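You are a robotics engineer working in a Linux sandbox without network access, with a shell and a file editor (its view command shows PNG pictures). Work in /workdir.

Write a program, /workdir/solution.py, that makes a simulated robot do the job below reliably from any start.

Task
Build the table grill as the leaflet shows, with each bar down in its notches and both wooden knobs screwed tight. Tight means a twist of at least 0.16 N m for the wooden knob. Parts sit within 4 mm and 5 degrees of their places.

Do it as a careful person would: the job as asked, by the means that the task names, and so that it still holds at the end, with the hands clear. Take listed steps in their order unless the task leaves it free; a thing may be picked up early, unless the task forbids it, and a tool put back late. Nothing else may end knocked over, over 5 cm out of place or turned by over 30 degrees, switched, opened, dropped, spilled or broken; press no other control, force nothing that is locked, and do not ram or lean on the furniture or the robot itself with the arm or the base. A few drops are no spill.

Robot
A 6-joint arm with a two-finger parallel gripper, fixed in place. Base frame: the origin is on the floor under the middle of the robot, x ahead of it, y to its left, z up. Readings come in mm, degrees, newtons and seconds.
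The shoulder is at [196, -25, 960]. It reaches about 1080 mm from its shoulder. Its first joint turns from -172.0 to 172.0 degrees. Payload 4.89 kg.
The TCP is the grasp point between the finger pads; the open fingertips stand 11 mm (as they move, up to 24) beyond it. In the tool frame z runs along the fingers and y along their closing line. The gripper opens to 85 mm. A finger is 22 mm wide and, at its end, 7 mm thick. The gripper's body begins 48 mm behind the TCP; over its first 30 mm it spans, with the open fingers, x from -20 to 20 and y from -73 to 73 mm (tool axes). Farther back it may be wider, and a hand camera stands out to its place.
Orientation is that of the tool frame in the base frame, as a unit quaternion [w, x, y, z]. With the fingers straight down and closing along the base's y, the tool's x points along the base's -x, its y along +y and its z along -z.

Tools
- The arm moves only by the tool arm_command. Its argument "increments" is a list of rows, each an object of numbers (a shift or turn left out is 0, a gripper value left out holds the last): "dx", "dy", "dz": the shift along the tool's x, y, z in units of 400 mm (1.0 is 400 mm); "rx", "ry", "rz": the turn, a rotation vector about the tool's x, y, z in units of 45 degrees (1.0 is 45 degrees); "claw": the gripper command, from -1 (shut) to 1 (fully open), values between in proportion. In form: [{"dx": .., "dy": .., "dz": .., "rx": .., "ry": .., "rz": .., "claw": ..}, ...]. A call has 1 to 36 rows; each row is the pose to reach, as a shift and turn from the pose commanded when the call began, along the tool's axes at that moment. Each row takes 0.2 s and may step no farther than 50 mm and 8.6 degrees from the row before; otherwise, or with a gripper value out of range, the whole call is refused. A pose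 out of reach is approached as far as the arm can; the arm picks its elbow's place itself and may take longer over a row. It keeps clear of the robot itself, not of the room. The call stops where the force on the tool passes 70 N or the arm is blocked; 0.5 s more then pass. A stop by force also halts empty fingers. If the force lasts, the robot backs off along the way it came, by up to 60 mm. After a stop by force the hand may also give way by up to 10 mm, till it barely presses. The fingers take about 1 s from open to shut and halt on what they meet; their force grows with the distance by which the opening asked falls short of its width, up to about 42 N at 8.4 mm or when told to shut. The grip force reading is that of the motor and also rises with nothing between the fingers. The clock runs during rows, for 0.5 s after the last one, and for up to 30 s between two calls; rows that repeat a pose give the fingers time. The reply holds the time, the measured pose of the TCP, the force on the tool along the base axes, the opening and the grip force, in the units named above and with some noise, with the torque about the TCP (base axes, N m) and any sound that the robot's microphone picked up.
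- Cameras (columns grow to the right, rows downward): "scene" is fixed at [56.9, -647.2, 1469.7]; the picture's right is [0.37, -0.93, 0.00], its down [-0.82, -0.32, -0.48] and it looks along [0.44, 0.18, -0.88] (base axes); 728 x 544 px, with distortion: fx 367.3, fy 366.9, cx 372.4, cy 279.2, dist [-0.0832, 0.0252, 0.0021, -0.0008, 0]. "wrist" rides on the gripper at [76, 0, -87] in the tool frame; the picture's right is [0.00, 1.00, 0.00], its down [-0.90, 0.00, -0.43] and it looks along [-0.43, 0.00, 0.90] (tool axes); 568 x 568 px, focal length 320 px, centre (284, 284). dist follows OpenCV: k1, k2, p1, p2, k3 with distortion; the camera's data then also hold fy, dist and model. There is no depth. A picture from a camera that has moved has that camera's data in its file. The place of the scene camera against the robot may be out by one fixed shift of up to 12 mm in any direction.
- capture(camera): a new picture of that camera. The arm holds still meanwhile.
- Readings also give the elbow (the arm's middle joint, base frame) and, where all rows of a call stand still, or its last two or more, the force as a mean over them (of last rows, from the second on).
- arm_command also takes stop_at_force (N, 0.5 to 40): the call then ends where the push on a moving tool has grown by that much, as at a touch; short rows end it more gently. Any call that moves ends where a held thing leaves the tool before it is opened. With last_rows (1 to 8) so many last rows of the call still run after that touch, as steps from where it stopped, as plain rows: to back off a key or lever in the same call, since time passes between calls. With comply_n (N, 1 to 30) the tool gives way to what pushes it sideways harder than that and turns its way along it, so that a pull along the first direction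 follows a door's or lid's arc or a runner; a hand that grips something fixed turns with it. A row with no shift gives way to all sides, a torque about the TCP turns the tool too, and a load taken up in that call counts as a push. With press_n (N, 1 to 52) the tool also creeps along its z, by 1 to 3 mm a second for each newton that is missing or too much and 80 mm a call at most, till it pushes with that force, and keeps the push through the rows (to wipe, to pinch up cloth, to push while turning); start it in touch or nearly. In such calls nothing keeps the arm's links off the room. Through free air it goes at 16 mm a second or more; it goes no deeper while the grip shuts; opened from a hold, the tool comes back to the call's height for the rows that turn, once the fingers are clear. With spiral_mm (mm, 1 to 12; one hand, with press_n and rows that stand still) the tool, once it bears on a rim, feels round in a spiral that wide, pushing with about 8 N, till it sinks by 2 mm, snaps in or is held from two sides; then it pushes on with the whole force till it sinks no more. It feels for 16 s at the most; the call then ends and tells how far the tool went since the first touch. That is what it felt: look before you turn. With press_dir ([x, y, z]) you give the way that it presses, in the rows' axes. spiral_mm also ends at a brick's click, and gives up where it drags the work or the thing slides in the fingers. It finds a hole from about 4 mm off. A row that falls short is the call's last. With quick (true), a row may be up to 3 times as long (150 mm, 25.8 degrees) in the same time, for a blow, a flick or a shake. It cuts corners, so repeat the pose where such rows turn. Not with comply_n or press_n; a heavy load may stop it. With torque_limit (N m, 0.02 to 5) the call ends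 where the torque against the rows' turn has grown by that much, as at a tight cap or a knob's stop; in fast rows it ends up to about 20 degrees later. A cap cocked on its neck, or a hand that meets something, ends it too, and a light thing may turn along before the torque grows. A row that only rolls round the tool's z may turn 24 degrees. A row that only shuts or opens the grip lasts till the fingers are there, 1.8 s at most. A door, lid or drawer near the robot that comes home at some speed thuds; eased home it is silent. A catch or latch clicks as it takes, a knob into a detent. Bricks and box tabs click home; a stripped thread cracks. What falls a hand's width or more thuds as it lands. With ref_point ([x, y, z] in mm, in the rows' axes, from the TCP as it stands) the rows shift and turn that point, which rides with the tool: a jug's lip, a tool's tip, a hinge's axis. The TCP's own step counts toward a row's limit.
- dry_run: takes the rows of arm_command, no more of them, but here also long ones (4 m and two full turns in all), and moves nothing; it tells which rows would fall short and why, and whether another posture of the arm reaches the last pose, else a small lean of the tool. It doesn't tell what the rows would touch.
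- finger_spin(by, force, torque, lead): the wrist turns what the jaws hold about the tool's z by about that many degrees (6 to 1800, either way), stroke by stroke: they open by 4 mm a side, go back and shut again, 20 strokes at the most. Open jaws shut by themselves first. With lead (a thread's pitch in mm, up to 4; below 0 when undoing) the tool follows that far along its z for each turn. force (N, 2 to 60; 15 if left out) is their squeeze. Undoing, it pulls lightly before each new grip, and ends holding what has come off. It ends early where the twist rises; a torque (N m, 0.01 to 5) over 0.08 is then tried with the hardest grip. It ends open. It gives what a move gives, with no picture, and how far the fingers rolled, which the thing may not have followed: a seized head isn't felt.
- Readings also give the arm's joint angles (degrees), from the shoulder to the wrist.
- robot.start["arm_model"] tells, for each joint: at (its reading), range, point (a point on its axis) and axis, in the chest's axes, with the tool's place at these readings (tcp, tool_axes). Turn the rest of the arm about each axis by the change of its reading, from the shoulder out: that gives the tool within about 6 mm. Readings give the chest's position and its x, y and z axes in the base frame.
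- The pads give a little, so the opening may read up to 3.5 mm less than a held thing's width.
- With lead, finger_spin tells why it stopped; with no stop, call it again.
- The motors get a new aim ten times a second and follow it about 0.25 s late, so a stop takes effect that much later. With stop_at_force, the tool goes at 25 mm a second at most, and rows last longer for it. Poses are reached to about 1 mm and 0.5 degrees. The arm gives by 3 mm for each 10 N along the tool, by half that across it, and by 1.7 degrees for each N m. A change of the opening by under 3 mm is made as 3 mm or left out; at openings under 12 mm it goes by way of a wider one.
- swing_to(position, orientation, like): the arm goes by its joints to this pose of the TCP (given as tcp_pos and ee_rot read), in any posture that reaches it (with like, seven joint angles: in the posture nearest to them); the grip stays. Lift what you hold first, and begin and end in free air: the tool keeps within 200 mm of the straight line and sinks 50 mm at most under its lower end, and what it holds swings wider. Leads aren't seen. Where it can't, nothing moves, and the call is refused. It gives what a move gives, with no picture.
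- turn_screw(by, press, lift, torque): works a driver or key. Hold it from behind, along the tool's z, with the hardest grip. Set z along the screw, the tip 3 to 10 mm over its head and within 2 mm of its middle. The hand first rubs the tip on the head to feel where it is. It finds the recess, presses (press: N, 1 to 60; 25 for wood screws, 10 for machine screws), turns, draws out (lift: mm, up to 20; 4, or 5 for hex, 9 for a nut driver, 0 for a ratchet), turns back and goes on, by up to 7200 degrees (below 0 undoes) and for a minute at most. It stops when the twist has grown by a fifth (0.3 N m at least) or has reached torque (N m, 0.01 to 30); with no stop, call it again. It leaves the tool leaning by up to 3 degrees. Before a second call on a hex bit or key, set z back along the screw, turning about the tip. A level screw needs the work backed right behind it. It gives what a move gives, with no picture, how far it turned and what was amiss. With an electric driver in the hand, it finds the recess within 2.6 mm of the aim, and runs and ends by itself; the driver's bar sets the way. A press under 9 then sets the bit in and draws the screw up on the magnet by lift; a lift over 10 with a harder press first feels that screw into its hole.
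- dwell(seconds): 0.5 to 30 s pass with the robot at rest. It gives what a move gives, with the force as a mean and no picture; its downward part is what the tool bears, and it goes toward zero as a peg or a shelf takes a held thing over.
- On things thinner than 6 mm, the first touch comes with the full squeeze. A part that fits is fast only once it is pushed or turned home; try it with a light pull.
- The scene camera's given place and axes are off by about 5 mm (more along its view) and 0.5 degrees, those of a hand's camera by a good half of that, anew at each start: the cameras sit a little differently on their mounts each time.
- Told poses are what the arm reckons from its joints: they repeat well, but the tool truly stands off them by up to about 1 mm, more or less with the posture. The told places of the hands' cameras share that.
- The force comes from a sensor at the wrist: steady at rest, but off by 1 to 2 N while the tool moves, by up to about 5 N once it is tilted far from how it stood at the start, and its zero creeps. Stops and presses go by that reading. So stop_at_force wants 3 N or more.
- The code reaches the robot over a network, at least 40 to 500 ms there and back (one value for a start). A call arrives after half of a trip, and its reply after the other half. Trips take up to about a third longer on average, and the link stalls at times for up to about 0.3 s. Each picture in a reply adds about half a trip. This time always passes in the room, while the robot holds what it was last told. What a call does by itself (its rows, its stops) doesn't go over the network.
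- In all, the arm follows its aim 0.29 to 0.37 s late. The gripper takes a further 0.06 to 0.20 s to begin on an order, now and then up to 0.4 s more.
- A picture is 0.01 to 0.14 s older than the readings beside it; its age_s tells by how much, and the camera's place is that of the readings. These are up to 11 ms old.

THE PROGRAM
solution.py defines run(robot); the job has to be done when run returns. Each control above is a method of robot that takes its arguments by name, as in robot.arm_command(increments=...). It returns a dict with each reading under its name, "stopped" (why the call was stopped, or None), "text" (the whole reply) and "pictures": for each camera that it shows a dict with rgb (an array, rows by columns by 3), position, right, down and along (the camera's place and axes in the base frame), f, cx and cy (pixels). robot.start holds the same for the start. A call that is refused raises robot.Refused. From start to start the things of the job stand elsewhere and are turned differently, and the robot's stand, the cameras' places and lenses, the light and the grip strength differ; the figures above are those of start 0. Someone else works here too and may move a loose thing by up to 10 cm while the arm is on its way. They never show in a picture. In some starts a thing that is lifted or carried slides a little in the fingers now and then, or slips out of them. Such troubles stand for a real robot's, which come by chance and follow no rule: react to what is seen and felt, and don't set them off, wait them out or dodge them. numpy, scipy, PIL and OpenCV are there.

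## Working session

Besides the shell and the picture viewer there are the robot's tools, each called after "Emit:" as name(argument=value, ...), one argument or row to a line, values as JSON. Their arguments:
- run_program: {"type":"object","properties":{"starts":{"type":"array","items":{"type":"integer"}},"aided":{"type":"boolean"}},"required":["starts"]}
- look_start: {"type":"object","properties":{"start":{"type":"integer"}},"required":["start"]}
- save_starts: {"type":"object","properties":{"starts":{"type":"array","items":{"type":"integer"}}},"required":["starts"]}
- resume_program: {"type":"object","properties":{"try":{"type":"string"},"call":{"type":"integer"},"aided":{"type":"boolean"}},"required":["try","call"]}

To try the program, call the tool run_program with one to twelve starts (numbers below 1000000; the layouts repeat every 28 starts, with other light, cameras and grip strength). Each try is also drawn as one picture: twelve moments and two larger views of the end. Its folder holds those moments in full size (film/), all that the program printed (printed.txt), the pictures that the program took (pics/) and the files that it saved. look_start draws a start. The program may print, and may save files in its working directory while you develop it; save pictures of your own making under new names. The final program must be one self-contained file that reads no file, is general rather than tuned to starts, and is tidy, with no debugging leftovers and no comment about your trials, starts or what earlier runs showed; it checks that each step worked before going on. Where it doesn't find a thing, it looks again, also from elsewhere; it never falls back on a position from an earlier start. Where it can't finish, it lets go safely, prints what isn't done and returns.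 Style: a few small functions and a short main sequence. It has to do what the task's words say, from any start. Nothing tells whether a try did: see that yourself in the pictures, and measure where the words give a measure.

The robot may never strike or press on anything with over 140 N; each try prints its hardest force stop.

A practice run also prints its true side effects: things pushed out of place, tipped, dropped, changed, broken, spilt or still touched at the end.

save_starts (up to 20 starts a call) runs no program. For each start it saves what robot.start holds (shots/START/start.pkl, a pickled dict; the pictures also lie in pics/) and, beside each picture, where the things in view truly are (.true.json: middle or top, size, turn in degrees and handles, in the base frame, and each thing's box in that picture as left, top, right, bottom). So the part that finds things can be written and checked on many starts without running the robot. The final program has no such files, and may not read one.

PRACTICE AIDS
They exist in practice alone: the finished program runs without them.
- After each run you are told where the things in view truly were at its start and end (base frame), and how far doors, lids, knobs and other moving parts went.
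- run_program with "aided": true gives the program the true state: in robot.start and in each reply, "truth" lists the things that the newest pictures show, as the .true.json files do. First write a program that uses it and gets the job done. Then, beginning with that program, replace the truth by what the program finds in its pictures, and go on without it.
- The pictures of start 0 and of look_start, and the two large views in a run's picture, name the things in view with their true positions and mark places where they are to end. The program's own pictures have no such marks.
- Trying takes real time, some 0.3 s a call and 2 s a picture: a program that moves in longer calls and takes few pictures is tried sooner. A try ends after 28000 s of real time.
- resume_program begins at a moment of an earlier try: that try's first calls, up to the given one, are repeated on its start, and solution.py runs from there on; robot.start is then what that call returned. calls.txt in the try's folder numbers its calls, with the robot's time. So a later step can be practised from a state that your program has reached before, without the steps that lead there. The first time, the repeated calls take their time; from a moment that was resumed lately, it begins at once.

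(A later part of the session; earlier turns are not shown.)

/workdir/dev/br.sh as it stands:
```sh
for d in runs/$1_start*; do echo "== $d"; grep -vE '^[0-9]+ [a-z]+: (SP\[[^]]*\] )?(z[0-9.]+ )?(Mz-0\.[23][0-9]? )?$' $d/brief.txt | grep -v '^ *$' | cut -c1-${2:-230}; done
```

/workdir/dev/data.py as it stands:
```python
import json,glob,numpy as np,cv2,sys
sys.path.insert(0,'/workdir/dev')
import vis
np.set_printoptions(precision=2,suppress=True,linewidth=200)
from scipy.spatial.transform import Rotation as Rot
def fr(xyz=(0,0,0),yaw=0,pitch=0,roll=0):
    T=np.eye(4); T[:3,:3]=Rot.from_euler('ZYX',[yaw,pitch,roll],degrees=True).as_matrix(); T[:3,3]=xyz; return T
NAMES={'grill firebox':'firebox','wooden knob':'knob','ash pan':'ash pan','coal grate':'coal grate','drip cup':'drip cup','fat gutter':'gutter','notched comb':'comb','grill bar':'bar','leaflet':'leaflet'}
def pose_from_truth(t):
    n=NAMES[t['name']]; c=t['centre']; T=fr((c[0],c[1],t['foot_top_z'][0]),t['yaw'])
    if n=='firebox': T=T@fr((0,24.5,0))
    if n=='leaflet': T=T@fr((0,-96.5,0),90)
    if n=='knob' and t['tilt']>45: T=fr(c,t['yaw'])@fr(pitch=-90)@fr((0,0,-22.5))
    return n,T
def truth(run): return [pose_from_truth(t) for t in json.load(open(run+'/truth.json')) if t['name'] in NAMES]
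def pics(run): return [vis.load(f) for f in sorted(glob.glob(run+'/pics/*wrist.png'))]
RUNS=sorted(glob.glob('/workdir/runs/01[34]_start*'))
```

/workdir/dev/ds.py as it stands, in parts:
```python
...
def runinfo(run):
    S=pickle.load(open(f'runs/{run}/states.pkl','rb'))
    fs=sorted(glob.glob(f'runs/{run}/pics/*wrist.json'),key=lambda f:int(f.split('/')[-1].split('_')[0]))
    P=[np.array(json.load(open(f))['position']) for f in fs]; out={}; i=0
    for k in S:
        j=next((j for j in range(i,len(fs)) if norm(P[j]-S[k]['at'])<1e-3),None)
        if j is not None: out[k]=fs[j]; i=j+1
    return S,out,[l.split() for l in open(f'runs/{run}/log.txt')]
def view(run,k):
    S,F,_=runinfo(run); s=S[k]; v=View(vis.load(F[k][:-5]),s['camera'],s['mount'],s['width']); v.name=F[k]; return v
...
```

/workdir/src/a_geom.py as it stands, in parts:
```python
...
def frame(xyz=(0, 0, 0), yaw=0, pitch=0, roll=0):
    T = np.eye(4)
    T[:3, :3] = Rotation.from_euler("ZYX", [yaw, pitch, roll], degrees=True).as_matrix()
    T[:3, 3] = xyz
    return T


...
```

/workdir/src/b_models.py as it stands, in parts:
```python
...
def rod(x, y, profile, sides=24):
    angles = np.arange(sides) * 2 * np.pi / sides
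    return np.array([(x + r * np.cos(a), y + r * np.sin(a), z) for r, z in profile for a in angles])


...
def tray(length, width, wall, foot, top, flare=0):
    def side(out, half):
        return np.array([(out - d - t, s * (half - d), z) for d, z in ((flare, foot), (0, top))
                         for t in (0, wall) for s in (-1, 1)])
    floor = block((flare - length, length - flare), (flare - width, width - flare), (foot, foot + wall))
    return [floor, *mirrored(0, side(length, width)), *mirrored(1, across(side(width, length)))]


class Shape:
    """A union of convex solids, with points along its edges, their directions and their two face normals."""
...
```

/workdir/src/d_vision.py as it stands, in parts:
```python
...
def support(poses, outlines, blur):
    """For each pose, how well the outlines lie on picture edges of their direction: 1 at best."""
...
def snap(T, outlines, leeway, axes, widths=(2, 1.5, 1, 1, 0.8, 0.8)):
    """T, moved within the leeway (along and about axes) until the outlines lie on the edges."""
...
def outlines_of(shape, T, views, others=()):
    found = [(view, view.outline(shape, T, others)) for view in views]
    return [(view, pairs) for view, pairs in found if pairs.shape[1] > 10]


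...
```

View /workdir/start0/pics/000_scene.png

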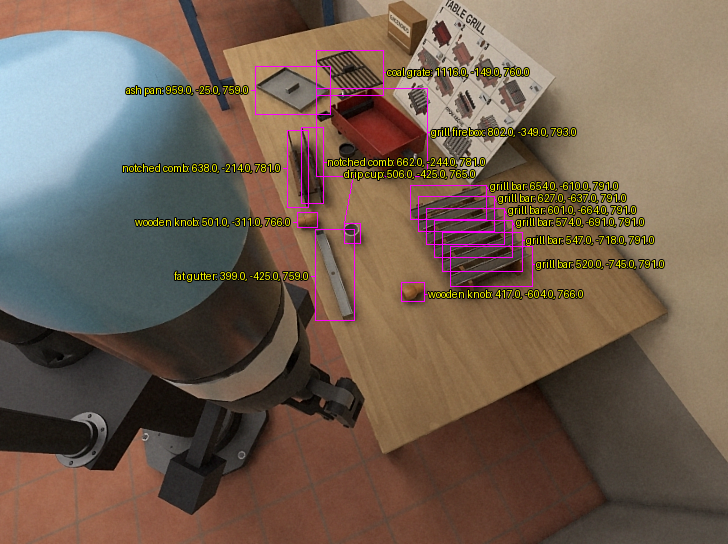

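```bash
cd /workdir && sh dev/br.sh 025 330; sh dev/br.sh 024 200 | head -90
```

```text
== runs/025_start0
SURVEY 
28 knob: DETOUR SETDOWN z15.3 
42 knob: TUM65 z73.8 Mz-0.27 
79 knob: SP[-1.2,0.1,-0.1] z75.1 Mz-0.14 
132 grate: DETOUR SETDOWN z0.1 
146 grate: TUM82 z52.7 
END 361 t1074 cpu85
== runs/025_start1
SURVEY 
96 pan: T(2,0,2;-0) z33.1 
154 gutter: [163 in row 5: the held thing left the too 659,-219,860] !!163 the gutter didn't come up 
163 gutter: TUM82 DETOUR !!170 no gutter could be found and grasped 
170 gutter: DETOUR !!173 no gutter could be found and grasped 
173 gutter: DETOUR !!176 no gutter could be found and grasped 
176 gutter: DETOUR !!179 no gutter could be found and grasped 
179 gutter: DETOUR !!182 no gutter could be found and grasped 
END 183 t744 cpu66
== runs/025_start12
SURVEY 
274 bar: H78/85(0,1,-2,0,1,0) z91.6 
END 332 t1011 cpu75
== runs/025_start14
SURVEY 
28 knob: DRAG SLID60/79(-3,-1,1,0,-3,0) SP[-1.3,-2.9,-1.4] z73.9 Mz-0.29 
126 grate: DETOUR SETDOWN z1.3 
140 grate: TUM81 T(1,0,9;-0) SLID34/81(0,-1,8,0,0,0) z52.5 
221 comb: T(1,-2,6;-0) H66/73(1,0,6,0,0,0) SP[-0.7,-0.1,-10.1] T(0,-2,6;0) SP[-1.2,0.8,-10.5] T(0,-2,6;0) SP[-1.1,0.3,-0.6] !!246 the comb didn't go into its seat 
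246 comb: SETDOWN z21.2 TUM23 unseen SURVEY {'comb': 1} SURVEY {'comb': 1} !!295 no comb could be found and grasped 
295 comb: SURVEY {'comb': 1} SURVEY {'comb': 1} !!332 no comb could be found and grasped 
332 comb: SURVEY TUM5 unseen SURVEY {'comb': 1} !!375 no comb could be found and grasped 
375 comb: SURVEY {'comb': 1} SURVEY {'comb': 1} !!412 no comb could be found and grasped 
412 comb: SURVEY {'comb': 1} SURVEY {'comb': 1} !!449 no comb could be found and grasped 
END 450 t1310 cpu112
== runs/025_start16
SURVEY 
28 knob: DRAG !!46 the knob has moved 
46 knob: TUM4 H80/88(-1,1,1,0,-3,0) SP[-0.6,-0.5,-7.7] z74.4 Mz-0.23 
137 grate: DETOUR SETDOWN z0.6 
151 grate: TUM81 z53.3 
174 cup: T(0,1,4;1) SLID52/82(-1,1,3,0,-2,-1) z28.3 
193 gutter: T(2,0,6;3) SLID30/80(-3,0,9,0,3,0) z69.8 V63/70(2,4,0,1,-6,0) 
212 comb: !!219 the hand met something above the comb 
219 comb: TUM62 !!230 the hand met something above the comb 
230 comb: TUM63 DETOUR SP[-1.6,-2.3,-1.5] z57.3 
256 comb: DETOUR !!259 no comb could be found and grasped 
259 comb: DETOUR !!262 no comb could be found and grasped 
262 comb: DETOUR !!265 no comb could be found and grasped 
265 comb: DETOUR !!268 no comb could be found and grasped 
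268 comb: DETOUR !!271 no comb could be found and grasped 
271 comb: DETOUR !!274 no comb could be found and grasped 
END 275 t1017 cpu106
== runs/025_start26
SURVEY 
28 knob: DRAG DETOUR SETDOWN z15.8 
53 knob: TUM66 T(3,0,0;5) SP[1.3,3.0,-8.0] z77.1 Mz-0.31 
125 pan: [134 in row 5: the held thing left the too 677,410,856] !!134 the ash pan didn't come up 
134 pan: TUM84 [147 in row 6: the held thing left the too 677,409,865] !!147 the ash pan didn't come up 
147 pan: TUM84 H79/89(1,-1,-1,0,0,0) z31.3 
170 grate: !!176 the coal grate has moved 
176 grate: TUM31 z53.1 
199 cup: H56/64(0,-1,2,0,-2,0) SP[0.8,1.4,-0.1] z28.6 
219 gutter: T(2,-2,1;1) SLID67/80(1,-1,6,0,-4,0) z64.9 
238 comb: [248 in row 15: the held thing left the to 775,142,949] !!248 the arm was stopped on its way 
248 comb: TUM13 unseen TUM53 !!265 the hand met something above the comb 
265 comb: TUM14 unseen TUM54 [285 in row 26: the held thing left the to 912,137,946] !!285 the arm was stopped on its way 
285 comb: TUM13 unseen TUM3 unseen SURVEY {'comb': 2} SURVEY {'comb': 2} !!334 no comb could be found and grasped 
334 comb: SURVEY {'comb': 2} SURVEY {'comb': 2} !!371 no comb could be found and grasped 
371 comb: SURVEY {'comb': 1} TUM5 unseen SURVEY {'comb': 2} !!414 no comb could be found and grasped 
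END 415 t1270 cpu139
== runs/024_start0
B59(0,3,0,0,0,2) SURVEY 
28 knob: BRING_N SET_DOW z16.0 z73.7 TIGHTEN Mz-0.3 V70(4,2,-2,1,0,2) 
73 knob: SP[0.8,0.0,-7.0] z73.8 TIGHTEN Mz-0.27 V57(1,-6,-5,2,0,1) 
105 pan: z32.8 V84(0,-1,4,1,0,0) 
123 grate: BRING_N !!125 the coal grate can't be grasped 
126 grate: BRING_N !!128 the coal grate can't be grasped 
129 grate: BRING_N !!131 the coal grate can't be grasped 
132 cup: z29.0 V94(-1,-1,4,0,-1,-3) 
150 gutter: BRING_N !!152 the gutter can't be grasped 
153 gutter: BRING_N !!155 the gutter can't be grasped 
156 gutter: BRING_N !!158 the gutter can't be grasped 
159 comb: SURVEY SURVEY SURVEY !!219 no comb was found 
220 comb: SURVEY SURVEY SURVEY !!280 no comb was found 
281 comb: SURVEY SURVEY SURVEY !!341 no comb was found 
342 comb: SURVEY SURVEY SURVEY !!402 no comb was found 
403 comb: SURVEY SURVEY SURVEY !!463 no comb was found 
464 comb: SURVEY SURVEY SURVEY !!524 no comb was found 
525 bar: z86.9 V35(3,4,2,2,4,0) V24 
543 bar: z87.4 V51(5,3,-3,2,2,0) V40 
561 bar: z87.2 V46(4,4,-4,0,1,0) V45(3,4,-9,0,0,0) 
579 bar: z87.4 V22(2,3,-3,1,0,-2) V23 
597 bar: z86.5 V26(5,3,1,1,3,0) V29(-5,-6,-5,2,-1,1) 
615 bar: z87.3 V51(4,3,-4,-3,3,0) V41(-4,-3,-2,-2,-1,3) 
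END 633 t1650 cpu1070
== runs/024_start1
B36 B28(2,3,0,0,0,4) SURVEY 
28 knob: H83(0,-1,0,0,-5,-1) SP[0.1,0.4,-6.7] z74.0 TIGHTEN Mz-0.27 
60 knob: T(2,-1,0;-0) H64(-2,-1,4,0,2,0) SP[-0.4,0.3,-6.9] z71.3 TIGHTEN Mz-0.26 V69(3,4,-4,0,0,-1) 
110 grate: T(-1,-2,2;-0) z53.0 
148 gutter: BRING_N !!150 the gutter can't be grasped 
151 gutter: BRING_N !!153 the gutter can't be grasped 
154 gutter: BRING_N !!156 the gutter can't be grasped 
157 comb: f79(0,-3,0,0,0,0) T(4,-2,1;-0) H46 H53(1,-1,9,0,6,0) SP[-0.2,-2.7,-4.7] z58.5 V55(-2,-1,0,1,5,1) 
176 comb: T(4,-2,1;1) H43 H52(-2,-1,-4,0,1,0) SP[-2.3,-2.0,-4.6] z64.1 
249 bar: z93.2 V77(1,0,-2,5,-1,0) 
END 303 t1052 cpu727
== runs/024_start12
B39(-7,-6,0,0,0,-3) B45(-7,-2,0,0,0,-3) SURVEY 
28 knob: f3(2,-2,0,0,0,-10) !!33 the knob has moved 
34 knob: SURVEY z73.1 TIGHTEN Mz-0.21 
85 knob: T(2,0,-1;-0) SP[0.4,-0.8,-7.1] z75.2 TIGHTEN Mz-0.21 
135 grate: z52.8 V50 
153 cup: SP[0.3,-2.4,0.1] z28.0 V91(-2,-2,3,-1,1,-1) 
172 gutter: BRING_N !!174 the gutter can't be grasped 
175 gutter: BRING_N !!177 the gutter can't be grasped 
178 gutter: BRING_N !!180 the gutter can't be grasped 
181 comb: SURVEY SURVEY SURVEY !!241 no comb was found 
242 comb: SURVEY T(2,0,-1;-0) z59.4 
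281 comb: f80(0,-3,0,0,0,0) T(3,1,0;-0) H75(-1,1,-1,0,-6,0) z64.2 
336 bar: z92.3 V78(1,2,-3,5,0,0) 
END 408 t1218 cpu1021
== runs/024_start16
B59(-6,-2,0,0,0,-1) B67(-6,0,0,0,0,-1) SURVEY 
28 knob: B78(3,-1,0,0,0,-1) SP[-0.7,-0.5,-8.3] z74.7 TIGHTEN Mz-0.29 V64(1,4,-2,0,0,2) 
72 knob: SP[-1.5,-1.2,-8.3] z74.3 TIGHTEN Mz-0.26 V61(3,-2,-2,1,1,3) 
104 pan: T(1,0,7;-0) H85(1,1,6,0,0,0) SLID z32.2 
122 grate: BRING_N !!124 the coal grate can't be grasped 
125 grate: BRING_N !!127 the coal grate can't be grasped 
128 grate: BRING_N !!130 the coal grate can't be grasped 
131 cup: T(1,1,2;-0) z28.3 V90(-1,0,4,-1,1,-3) 
149 gutter: BRING_N !!151 the gutter can't be grasped 
152 gutter: BRING_N !!154 the gutter can't be grasped 
155 gutter: BRING_N !!157 the gutter can't be grasped 
158 comb: f80(1,-2,0,0,0,0) [166 stopped in row 6: the held thing left the tool; the commande] [166 stopped in row 6: the held thing left the tool; the commanded pose is ] T(22,-86,113;-0) !!169 the c
171 comb: f79(1,-2,0,0,0,0) H75(-1,1,-5,0,-4,0) SP[-0.1,-1.6,-7.9] T(2,-1,1;5) H75(-3,1,1,0,5,0) SP[0.0,-1.6,-4.6] z59.3 
195 comb: H85(2,1,-3,0,-4,0) SP[-1.5,-0.6,-15.1] z64.2 
232 bar: [240 stopped in row 7: the held thing left the tool; the commande] [240 stopped in row 7: the held thing left the tool; the commanded pose is ] T(3,39,39;0) !!243 the bar has slipped out 
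245 bar: SURVEY z91.5 
283 bar: T(2,0,0;-0) z90.7 
301 bar: T(2,1,1;-0) H62(3,1,5,0,-3,0) z91.6 
337 bar: SURVEY SURVEY SURVEY !!391 no bar was found 
392 bar: SURVEY SURVEY SURVEY !!450 no bar was found 
451 bar: SURVEY SURVEY SURVEY !!507 no bar was found 
END 508 t1516 cpu856
== runs/024_start22
B44(-5,-1,0,0,0,1) B51(-5,-2,0,0,0,1) SURVEY 
28 knob: z73.6 TIGHTEN Mz-0.29 V70(2,4,-3,0,0,3) 
70 knob: z73.3 TIGHTEN Mz-0.3 
101 pan: T(-1,-2,2;-0) z32.9 
119 grate: BRING_N f15(3,-1,0,0,0,1) !!124 the coal grate has moved 
125 grate: SURVEY BRING_N SET_DOW z0.1 T(0,-2,2;-0) z53.0 
177 cup: T(-1,-2,1;-0) z28.7 
195 gutter: BRING_N !!197 the gutter can't be grasped 
198 gutter: BRING_N !!200 the gutter can't be grasped 
201 gutter: BRING_N !!203 the gutter can't be grasped 
204 comb: T(-2,0,2;-0) H63(-4,-1,2,0,4,0) SP[0.0,2.5,-5.3] z59.8 V78(-1,3,-4,0,0,0) 
223 comb: H72(-4,-1,5,0,0,0) SP[0.2,2.4,-7.1] z64.6 
242 bar: T(-1,-2,1;0) z92.0 
278 bar: H64(2,-1,5,0,-3,0) z91.7 V72(0,0,-2,4,0,0) 
```

```bash
cd /workdir && grep -n -E "grasp|left the|MISHAP|in hand" runs/025_start26/log.txt | cut -c1-170 | head -40; echo; grep -E "grasp|left the" runs/025_start1/log.txt | tail -3 | cut -c1-170; grep -B3 -E "left the" runs/024_start16/log.txt runs/024_start7/log.txt | cut -c1-200; grep -l "left the" runs/*/log.txt
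```

```text
13: 42  106   grasp 30 w22 lean 25 slant 0 q6 60
29: 60  156   grasp 12 w32 lean 20 slant 5 q6 63
36: 70  183   in hand true [ 3.5 -0.1 -0.3] 5
61: 95  398   grasp 12 w32 lean 20 slant -0 q6 119
68:104  424   in hand true [ 0.9 -0.3 -1.6] 0
94:128  631   grasp 0 w12 lean 0 slant -0 q6 37
101:134  644 !! MISHAP take the ash pan didn't come up
108:141  660   grasp 0 w12 lean 1 slant -0 q6 37
115:147  681 !! MISHAP take the ash pan didn't come up
122:154  696   grasp 0 w12 lean 1 slant -0 q6 37
129:163  722   in hand true [ 1.5 -0.1  0.1] 0
143:173  743   grasp 6 w14.4 lean 30 slant -0 q6 -30
146:176  748 !! MISHAP take the coal grate has moved
153:183  765   grasp 8 w14.4 lean 38 slant -0 q6 -23
160:192  793   in hand true [0.9 0.2 0.9] 0
174:202  812   grasp 1 w36 lean 10 slant 0 q6 6
181:211  830   in hand true [ 2.2 -0.6  0.8] 0
196:222  856   grasp 26 w22 lean 10 slant 0 q6 50
203:231  877   in hand true [ 1.9 -2.1  1.4] 1
217:241  897   grasp 15 w4 lean 0 slant 0 q6 73
225:248  917 !! MISHAP put the arm was stopped on its way
235:261  949   grasp 25 w4 lean 6 slant 6 q6 74
240:265  967 !! MISHAP take the hand met something above the comb
251:278 1001   grasp 25 w4 lean 0 slant 0 q6 75
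259:285 1029 !! MISHAP put the arm was stopped on its way
271:334 1123 !! MISHAP build_in no comb could be found and grasped
275:371 1183 !! MISHAP build_in no comb could be found and grasped
283:414 1265 !! MISHAP build_in no comb could be found and grasped

176  729 !! MISHAP build_in no gutter could be found and grasped
179  734 !! MISHAP build_in no gutter could be found and grasped
182  740 !! MISHAP build_in no gutter could be found and grasped
runs/024_start16/log.txt-163  797   fit comb 0.80 [ 1.  -2.5  0.4  0.  -0.  -0. ]  true[-2.7  2.  -1.7] tilt0
runs/024_start16/log.txt-164  801     arm_co stop_a=5 [773.3 165.1 822.2] F [ 0.6 -0.4  0.9] Mz 0.01 w 13.6 
runs/024_start16/log.txt-165  803     arm_co [773.1 165.1 822.2] F [-0.1 -0.6  0.8] Mz -0.08 w 3.8 
runs/024_start16/log.txt:166  804     arm_co [773.3 165.2 906.3] F [-0.4  0.3 -0.1] Mz -0.01 w 0.0 row 6: the held thing left th stopped in row 6: the held thing left the tool; the commanded pose is n
--
runs/024_start16/log.txt-237  958   fit bar 0.79 [-0.6  0.1 -0.1 -0.  -0.  -0.1]  true[-1.4 -0.9 -4.7] tilt0
runs/024_start16/log.txt-238  962     arm_co stop_a=5 [ 908.7 -119.6  823.6] F [1.1 0.4 0.8] Mz -0.02 w 30.4 
runs/024_start16/log.txt-239  964     arm_co [ 908.7 -119.8  823.7] F [ 0.7 -0.9  0.5] Mz -0.02 w 24.1 
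runs/024_start16/log.txt:240  966     arm_co [ 908.9 -119.1  945.9] F [-0.6  0.1  0. ] Mz -0.01 w 0.0 row 7: the held thing left th stopped in row 7: the held thing left the tool; the commanded pose i
runs/024_start16/log.txt
```

```bash
cd /workdir && export OMP_NUM_THREADS=1 OPENBLAS_NUM_THREADS=1 && cat dev/lib.py | head -40; grep -E "^ *(19[3-9]|20[0-9]|21[0-9]|22[0-9]|230) " runs/025_start16/log.txt | cut -c1-190
```

```text
import sys,time; sys.path.insert(0,'/workdir/dev')
from data import *
import glob as _g
exec('\n'.join(open(f).read() for f in sorted(_g.glob('/workdir/src/[a-y]_*.py'))))
CAM=np.array([[0,-.903,-.43,76],[1,0,0,0],[0,-.43,.903,-87.5],[0,0,0,1]])
def mkview(p,width=85,mount=np.eye(4)):
    v=View(p,CAM,mount,width); v.name=p['name']; return v
def overlay(view,items,scale=2,crop=True,pad=15):
    im=cv2.resize((255*(view.rgb[:,:,::-1]/255.)**.7).astype(np.uint8),None,fx=scale,fy=scale,interpolation=cv2.INTER_CUBIC); U=[]
    for k,(sh,T) in enumerate(items):
        pr=view.outline(sh,T,[])
        if not pr.shape[1]: continue
        u=view.pixels(apply(T,pr[0])); U.append(u)
        for p in (u+.5)*scale-.5: cv2.circle(im,(int(p[0]*16),int(p[1]*16)),14,[(0,255,0),(255,80,0),(255,0,255),(0,255,255)][k%4],-1,cv2.LINE_AA,4)
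    if not crop or not U: return im
    U=np.vstack(U); a=np.maximum((U.min(0)-pad)*scale,0).astype(int); b=((U.max(0)+pad)*scale).astype(int)
    return im[a[1]:b[1],a[0]:b[0]]
193  789   fit firebox 2 4 0.80 [ 0.   0.2 -0.  -0.   0.  -0. ]  true[ -1.6  -1.  -13.6] tilt0
193  789   fit drip cup 2 0.7 0.89 [-0.3 -0.4  0.9  0.5  0.1  0.8]  true[-1.3 -1.  -2.6] tilt0
193  789   fit drip cup 2 4.5 0.88 [-0.1 -0.4  0.8  0.4 -0.7  0.2]  true[-1.5 -1.  -2.5] tilt0
193  789 build_in gutter 
196  796   fit gutter 1 6 0.63 [-0.9  0.2 -0.   0.   0.   0.1]  true[-1.4 -0.5 -1.3] tilt0
196  796 sight gutter True true[-1.4 -0.5 -1.3] tilt0 cpu0
196  796   grasp 59 w22 lean 20 slant -0 q6 -31
196  796 take gutter  
199  804   fit gutter 1 4 0.81 [-0.2  0.2 -0.1  0.   0.  -0. ]  true[-1.2 -0.6 -1.2] tilt0
199  804   fit gutter 2 4 0.73 [-0.3  0.1  0.2  0.   0.  -0. ]  true[-1.1 -0.6 -1.5] tilt0
200  808     arm_co stop_a=5 [ 946.  -399.8  786.5] F [-0.1  1.3  0.9] Mz -0.06 w 29.0 
201  810     arm_co [ 945.9 -399.8  786.6] F [0.  1.7 0.6] Mz -0.08 w 22.0 
202  812 put 
205  819   in hand true [ 2.3 -0.5  5.5] 3
205  819   fit gutter 1 0.5 0.30 [-0.2  0.6  0.3 -0.2  0.8  0.5] hand true[-0.6  0.3 -5. ] tilt6
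205  819   fit gutter 1 7 0.80 [-3.1  0.1  9.5  0.3  3.2 -0.1] hand true[-2.   5.5  4.8] tilt6
205  819   fit firebox 1 4 0.77 [ 0.  -0.2 -0.3 -0.   0.  -0.2]  true[ -1.7  -0.9 -13.3] tilt0
206  825     arm_co stop_a=4 [797.9 214.2 862.7] F [1.  0.5 0.7] Mz -0.09 w 22.0 row 23: the force on the tool
206  825   let go at z 69.8
207  826     arm_co [797.9 214.2 862.8] F [0.8 0.1 0.2] Mz -0.07 w 29.7 
209  828 inspect gutter
212  836   fit firebox 2 4 0.72 [ 0.2 -0.1 -0.1  0.   0.   0.2]  true[ -1.8  -0.8 -13.2] tilt0
212  836   fit gutter 2 0.7 0.63 [ 0.8  1.2 -0.3  0.1 -0.7  0. ]  true[-3.9  6.6  5.1] tilt3
212  836   fit gutter 2 4.5 0.70 [ 1.8  3.7  0.2  1.5 -5.5 -0.5]  true[-4.9  4.   4.6] tilt3
212  836 build_in comb 
215  841   fit comb 1 6 0.66 [-0.4 -0.  -0.   0.  -0.   0.1]  true[-2.1 -0.5 -1.3] tilt0
215  841 sight comb True true[-2.1 -0.5 -1.3] tilt0 cpu0
215  841   grasp 25 w4 lean 0 slant 0 q6 81
215  841 take comb  
218  850   fit comb 1 4 0.75 [-0.6  2.1 -0.4 -0.   0.  -0. ]  true[-1.5 -2.6 -0.9] tilt0
218  850   fit comb 2 4 0.70 [ 0.  -0.1  0.  -0.  -0.  -0. ]  true[-2.1 -0.5 -1.3] tilt0
219  854     arm_co stop_a=5 [764.2 204.8 828.2] F [ 0.2 -0.4  0.6] Mz 0.02 w 13.6 row 14: the force on the tool
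219  854 !! MISHAP take the hand met something above the comb
219  854 build_in comb 
222  861   fit comb 1 6 0.65 [ 0.1 -0.3 -0.  -0.  -0.   0. ]  true[-2.2 -0.2 -1.3] tilt0
226  872 find comb true[-1.9 -0.4 -1.3] tilt0 cpu2
226  872   fit comb 3 2 0.62 [ 0.1  0.   0.1 -0.1 -0.3 -0. ]  true[-2.  -0.4 -1.4] tilt0
226  872 tumbled 0.62 true[-2.  -0.4 -1.4] tilt0 mine 1 cpu3
226  872 sight comb True true[-2.  -0.4 -1.4] tilt0 cpu5
226  872   grasp 15 w4 lean 0 slant 0 q6 79
226  872 take comb  
229  888   fit comb 1 4 0.77 [ 0.6 -2.2 -0.2  0.   0.   0. ]  true[-2.6  1.8 -1.3] tilt0
229  888   fit comb 4 4 0.65 [ 0.   0.  -0.1  0.   0.   0. ]  true[-2.  -0.5 -1.4] tilt0
230  892     arm_co stop_a=5 [773.4 167.3 827.1] F [-0.2  0.9  1.4] Mz 0.0 w 13.6 row 14: the force on the tool
230  892 !! MISHAP take the hand met something above the comb
230  892 build_in comb 
```

```bash
cd /workdir && export OMP_NUM_THREADS=1 OPENBLAS_NUM_THREADS=1 && python dev/ov.py 1.3 2 025_start16:215:comb,firebox,stand:f 025_start16:218:comb,gutter:f 025_start16:199:gutter:f 025_start16:205:gutter:f
```

```text
(no output)
```

View /workdir/dev/t.png

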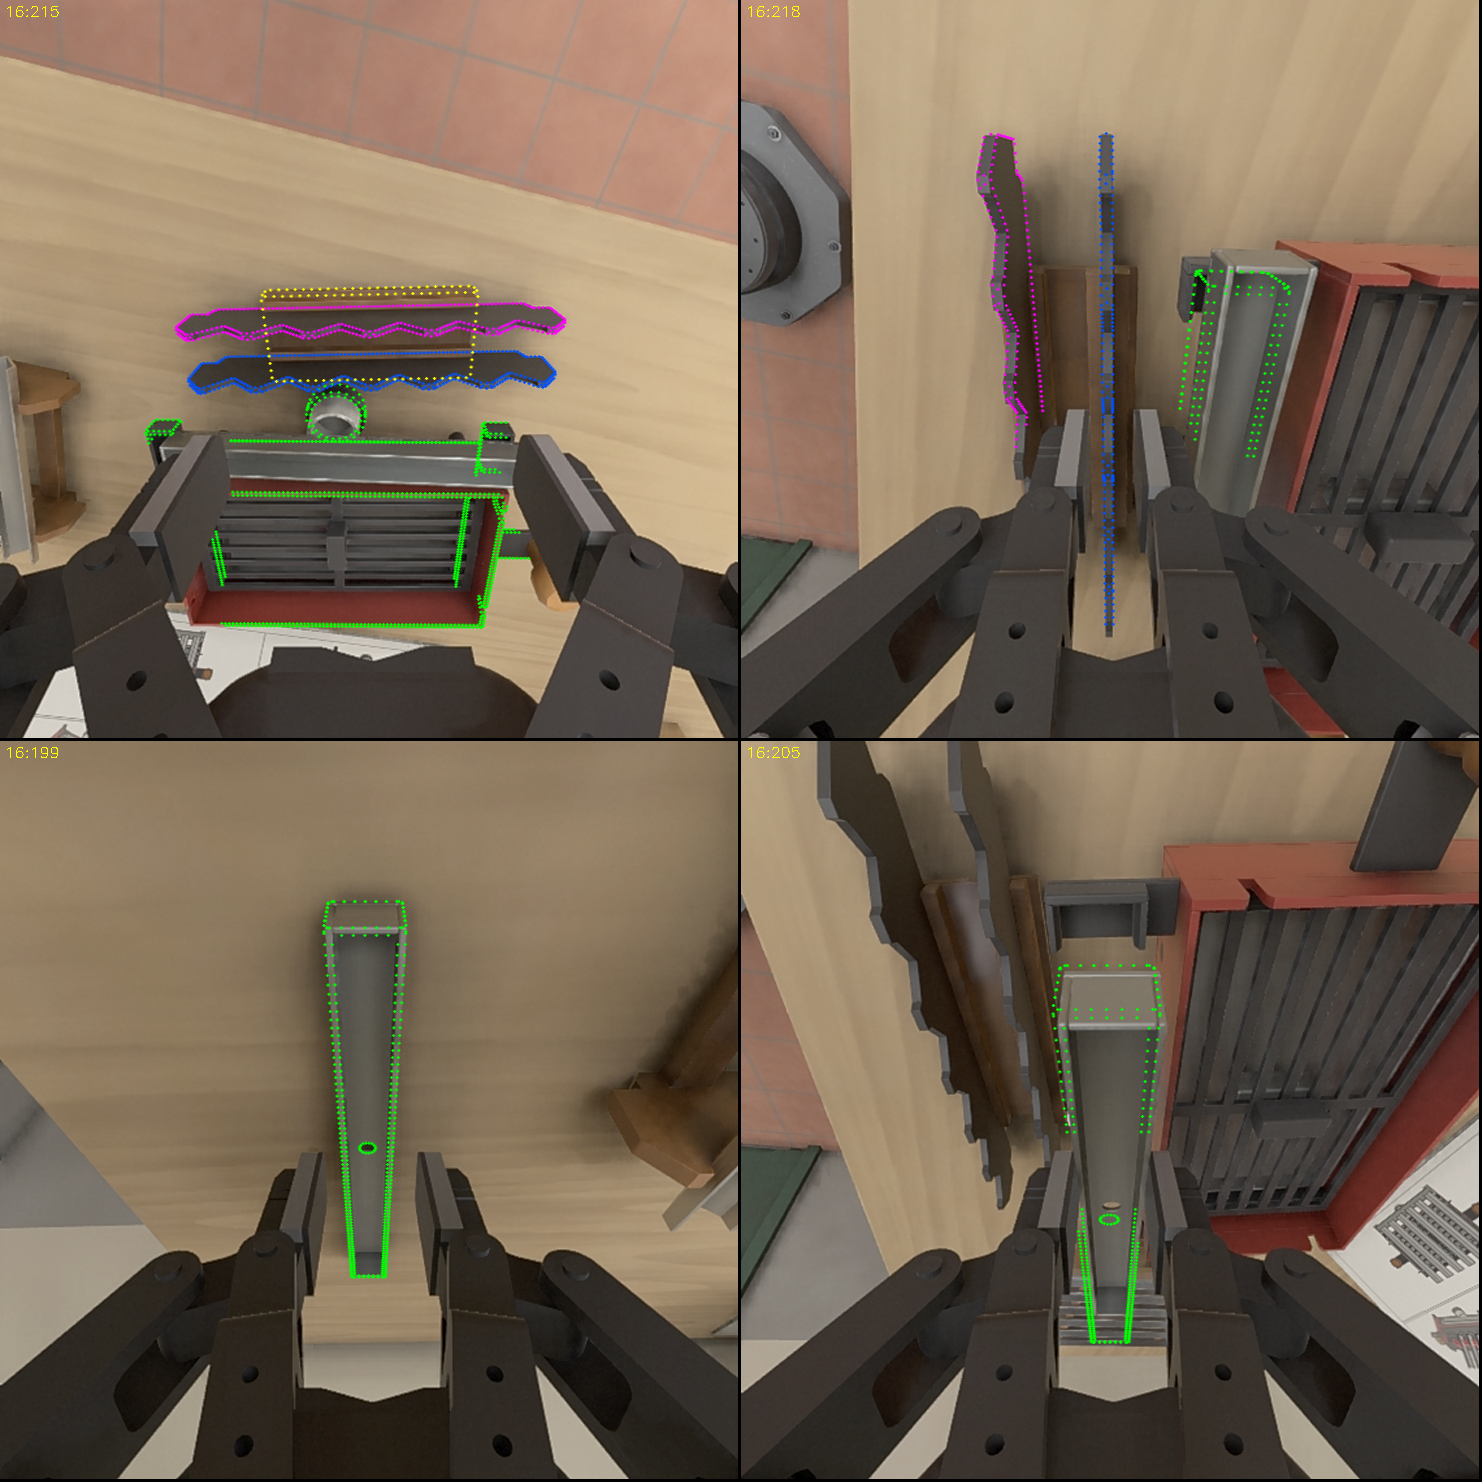

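```bash
cd /workdir && export OMP_NUM_THREADS=1 OPENBLAS_NUM_THREADS=1 && cat > dev/m1.py <<'E'
from ds import *
data=[]
for run in ['025_start0','025_start12','025_start14','025_start16','025_start26','025_start1','024_start5','024_start6','024_start7']:
    S,F,L=runinfo(run)
    ks=[int(l[0]) for l in L if l[2:4]==['fit','gutter'] and 'hand' not in l]
    ks=[k for k in dict.fromkeys(ks) if k in F and all(t[2] is None and t[3] is None for t in S[k]['things'] if t[0]=='gutter')][:2]
    if len(ks)<2: continue
    T=next(t[1] for t in S[ks[1]]['things'] if t[0]=='gutter')
    data.append((T,[view(run,k) for k in ks]))
print(len(data))
def score(L,W,w,H):
    sh=Shape([*tray(L,W,w,0,H), rod(0, 0, [(4, 1), (4, w+.3)], 16)]); out=[]; dz=[]
    for T,vs in data:
        P=T
        for _ in range(2):
            o=outlines_of(sh,P,vs); P=snap(P,o,np.array([4,4,.01,0,0,2]),frame(P[:3,3]))
        out.append(support(P[None],outlines_of(sh,P,vs),0)[0])
        Q=snap(P,outlines_of(sh,P,vs[1:]),np.array([9,9,9,0,0,2]),frame(P[:3,3]),[1]*8); dz.append(Q[2,3]-P[2,3])
    return np.mean(out),np.mean(dz),np.std(dz)
for p in [(113.5,11,2,19),(113.5,10.7,2,19),(113.5,10.4,2,19),(113.5,10.7,1.6,19),(113.5,10.7,2.3,19),(113.5,10.7,2,18.3),(113.5,10.7,2,17.5),(113.5,10.7,2,19.7),(113,10.7,2,18.5),(112.5,10.7,2,18.5),(113,11,2,18),(113,11,2.3,18)]: print(p,'%.3f %.1f %.1f'%score(*p))
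E
python dev/m1.py
```

```text
6
(113.5, 11, 2, 19) 0.818 0.3 0.3
(113.5, 10.7, 2, 19) 0.787 0.9 0.8
(113.5, 10.4, 2, 19) 0.770 -0.2 0.5
(113.5, 10.7, 1.6, 19) 0.810 0.6 0.3
(113.5, 10.7, 2.3, 19) 0.765 0.4 0.4
(113.5, 10.7, 2, 18.3) 0.760 0.7 1.1
(113.5, 10.7, 2, 17.5) 0.734 0.7 1.9
(113.5, 10.7, 2, 19.7) 0.790 1.8 1.7
(113, 10.7, 2, 18.5) 0.733 1.3 0.7
(112.5, 10.7, 2, 18.5) 0.708 1.0 1.1
(113, 11, 2, 18) 0.750 1.1 0.3
(113, 11, 2.3, 18) 0.716 0.2 0.2
```

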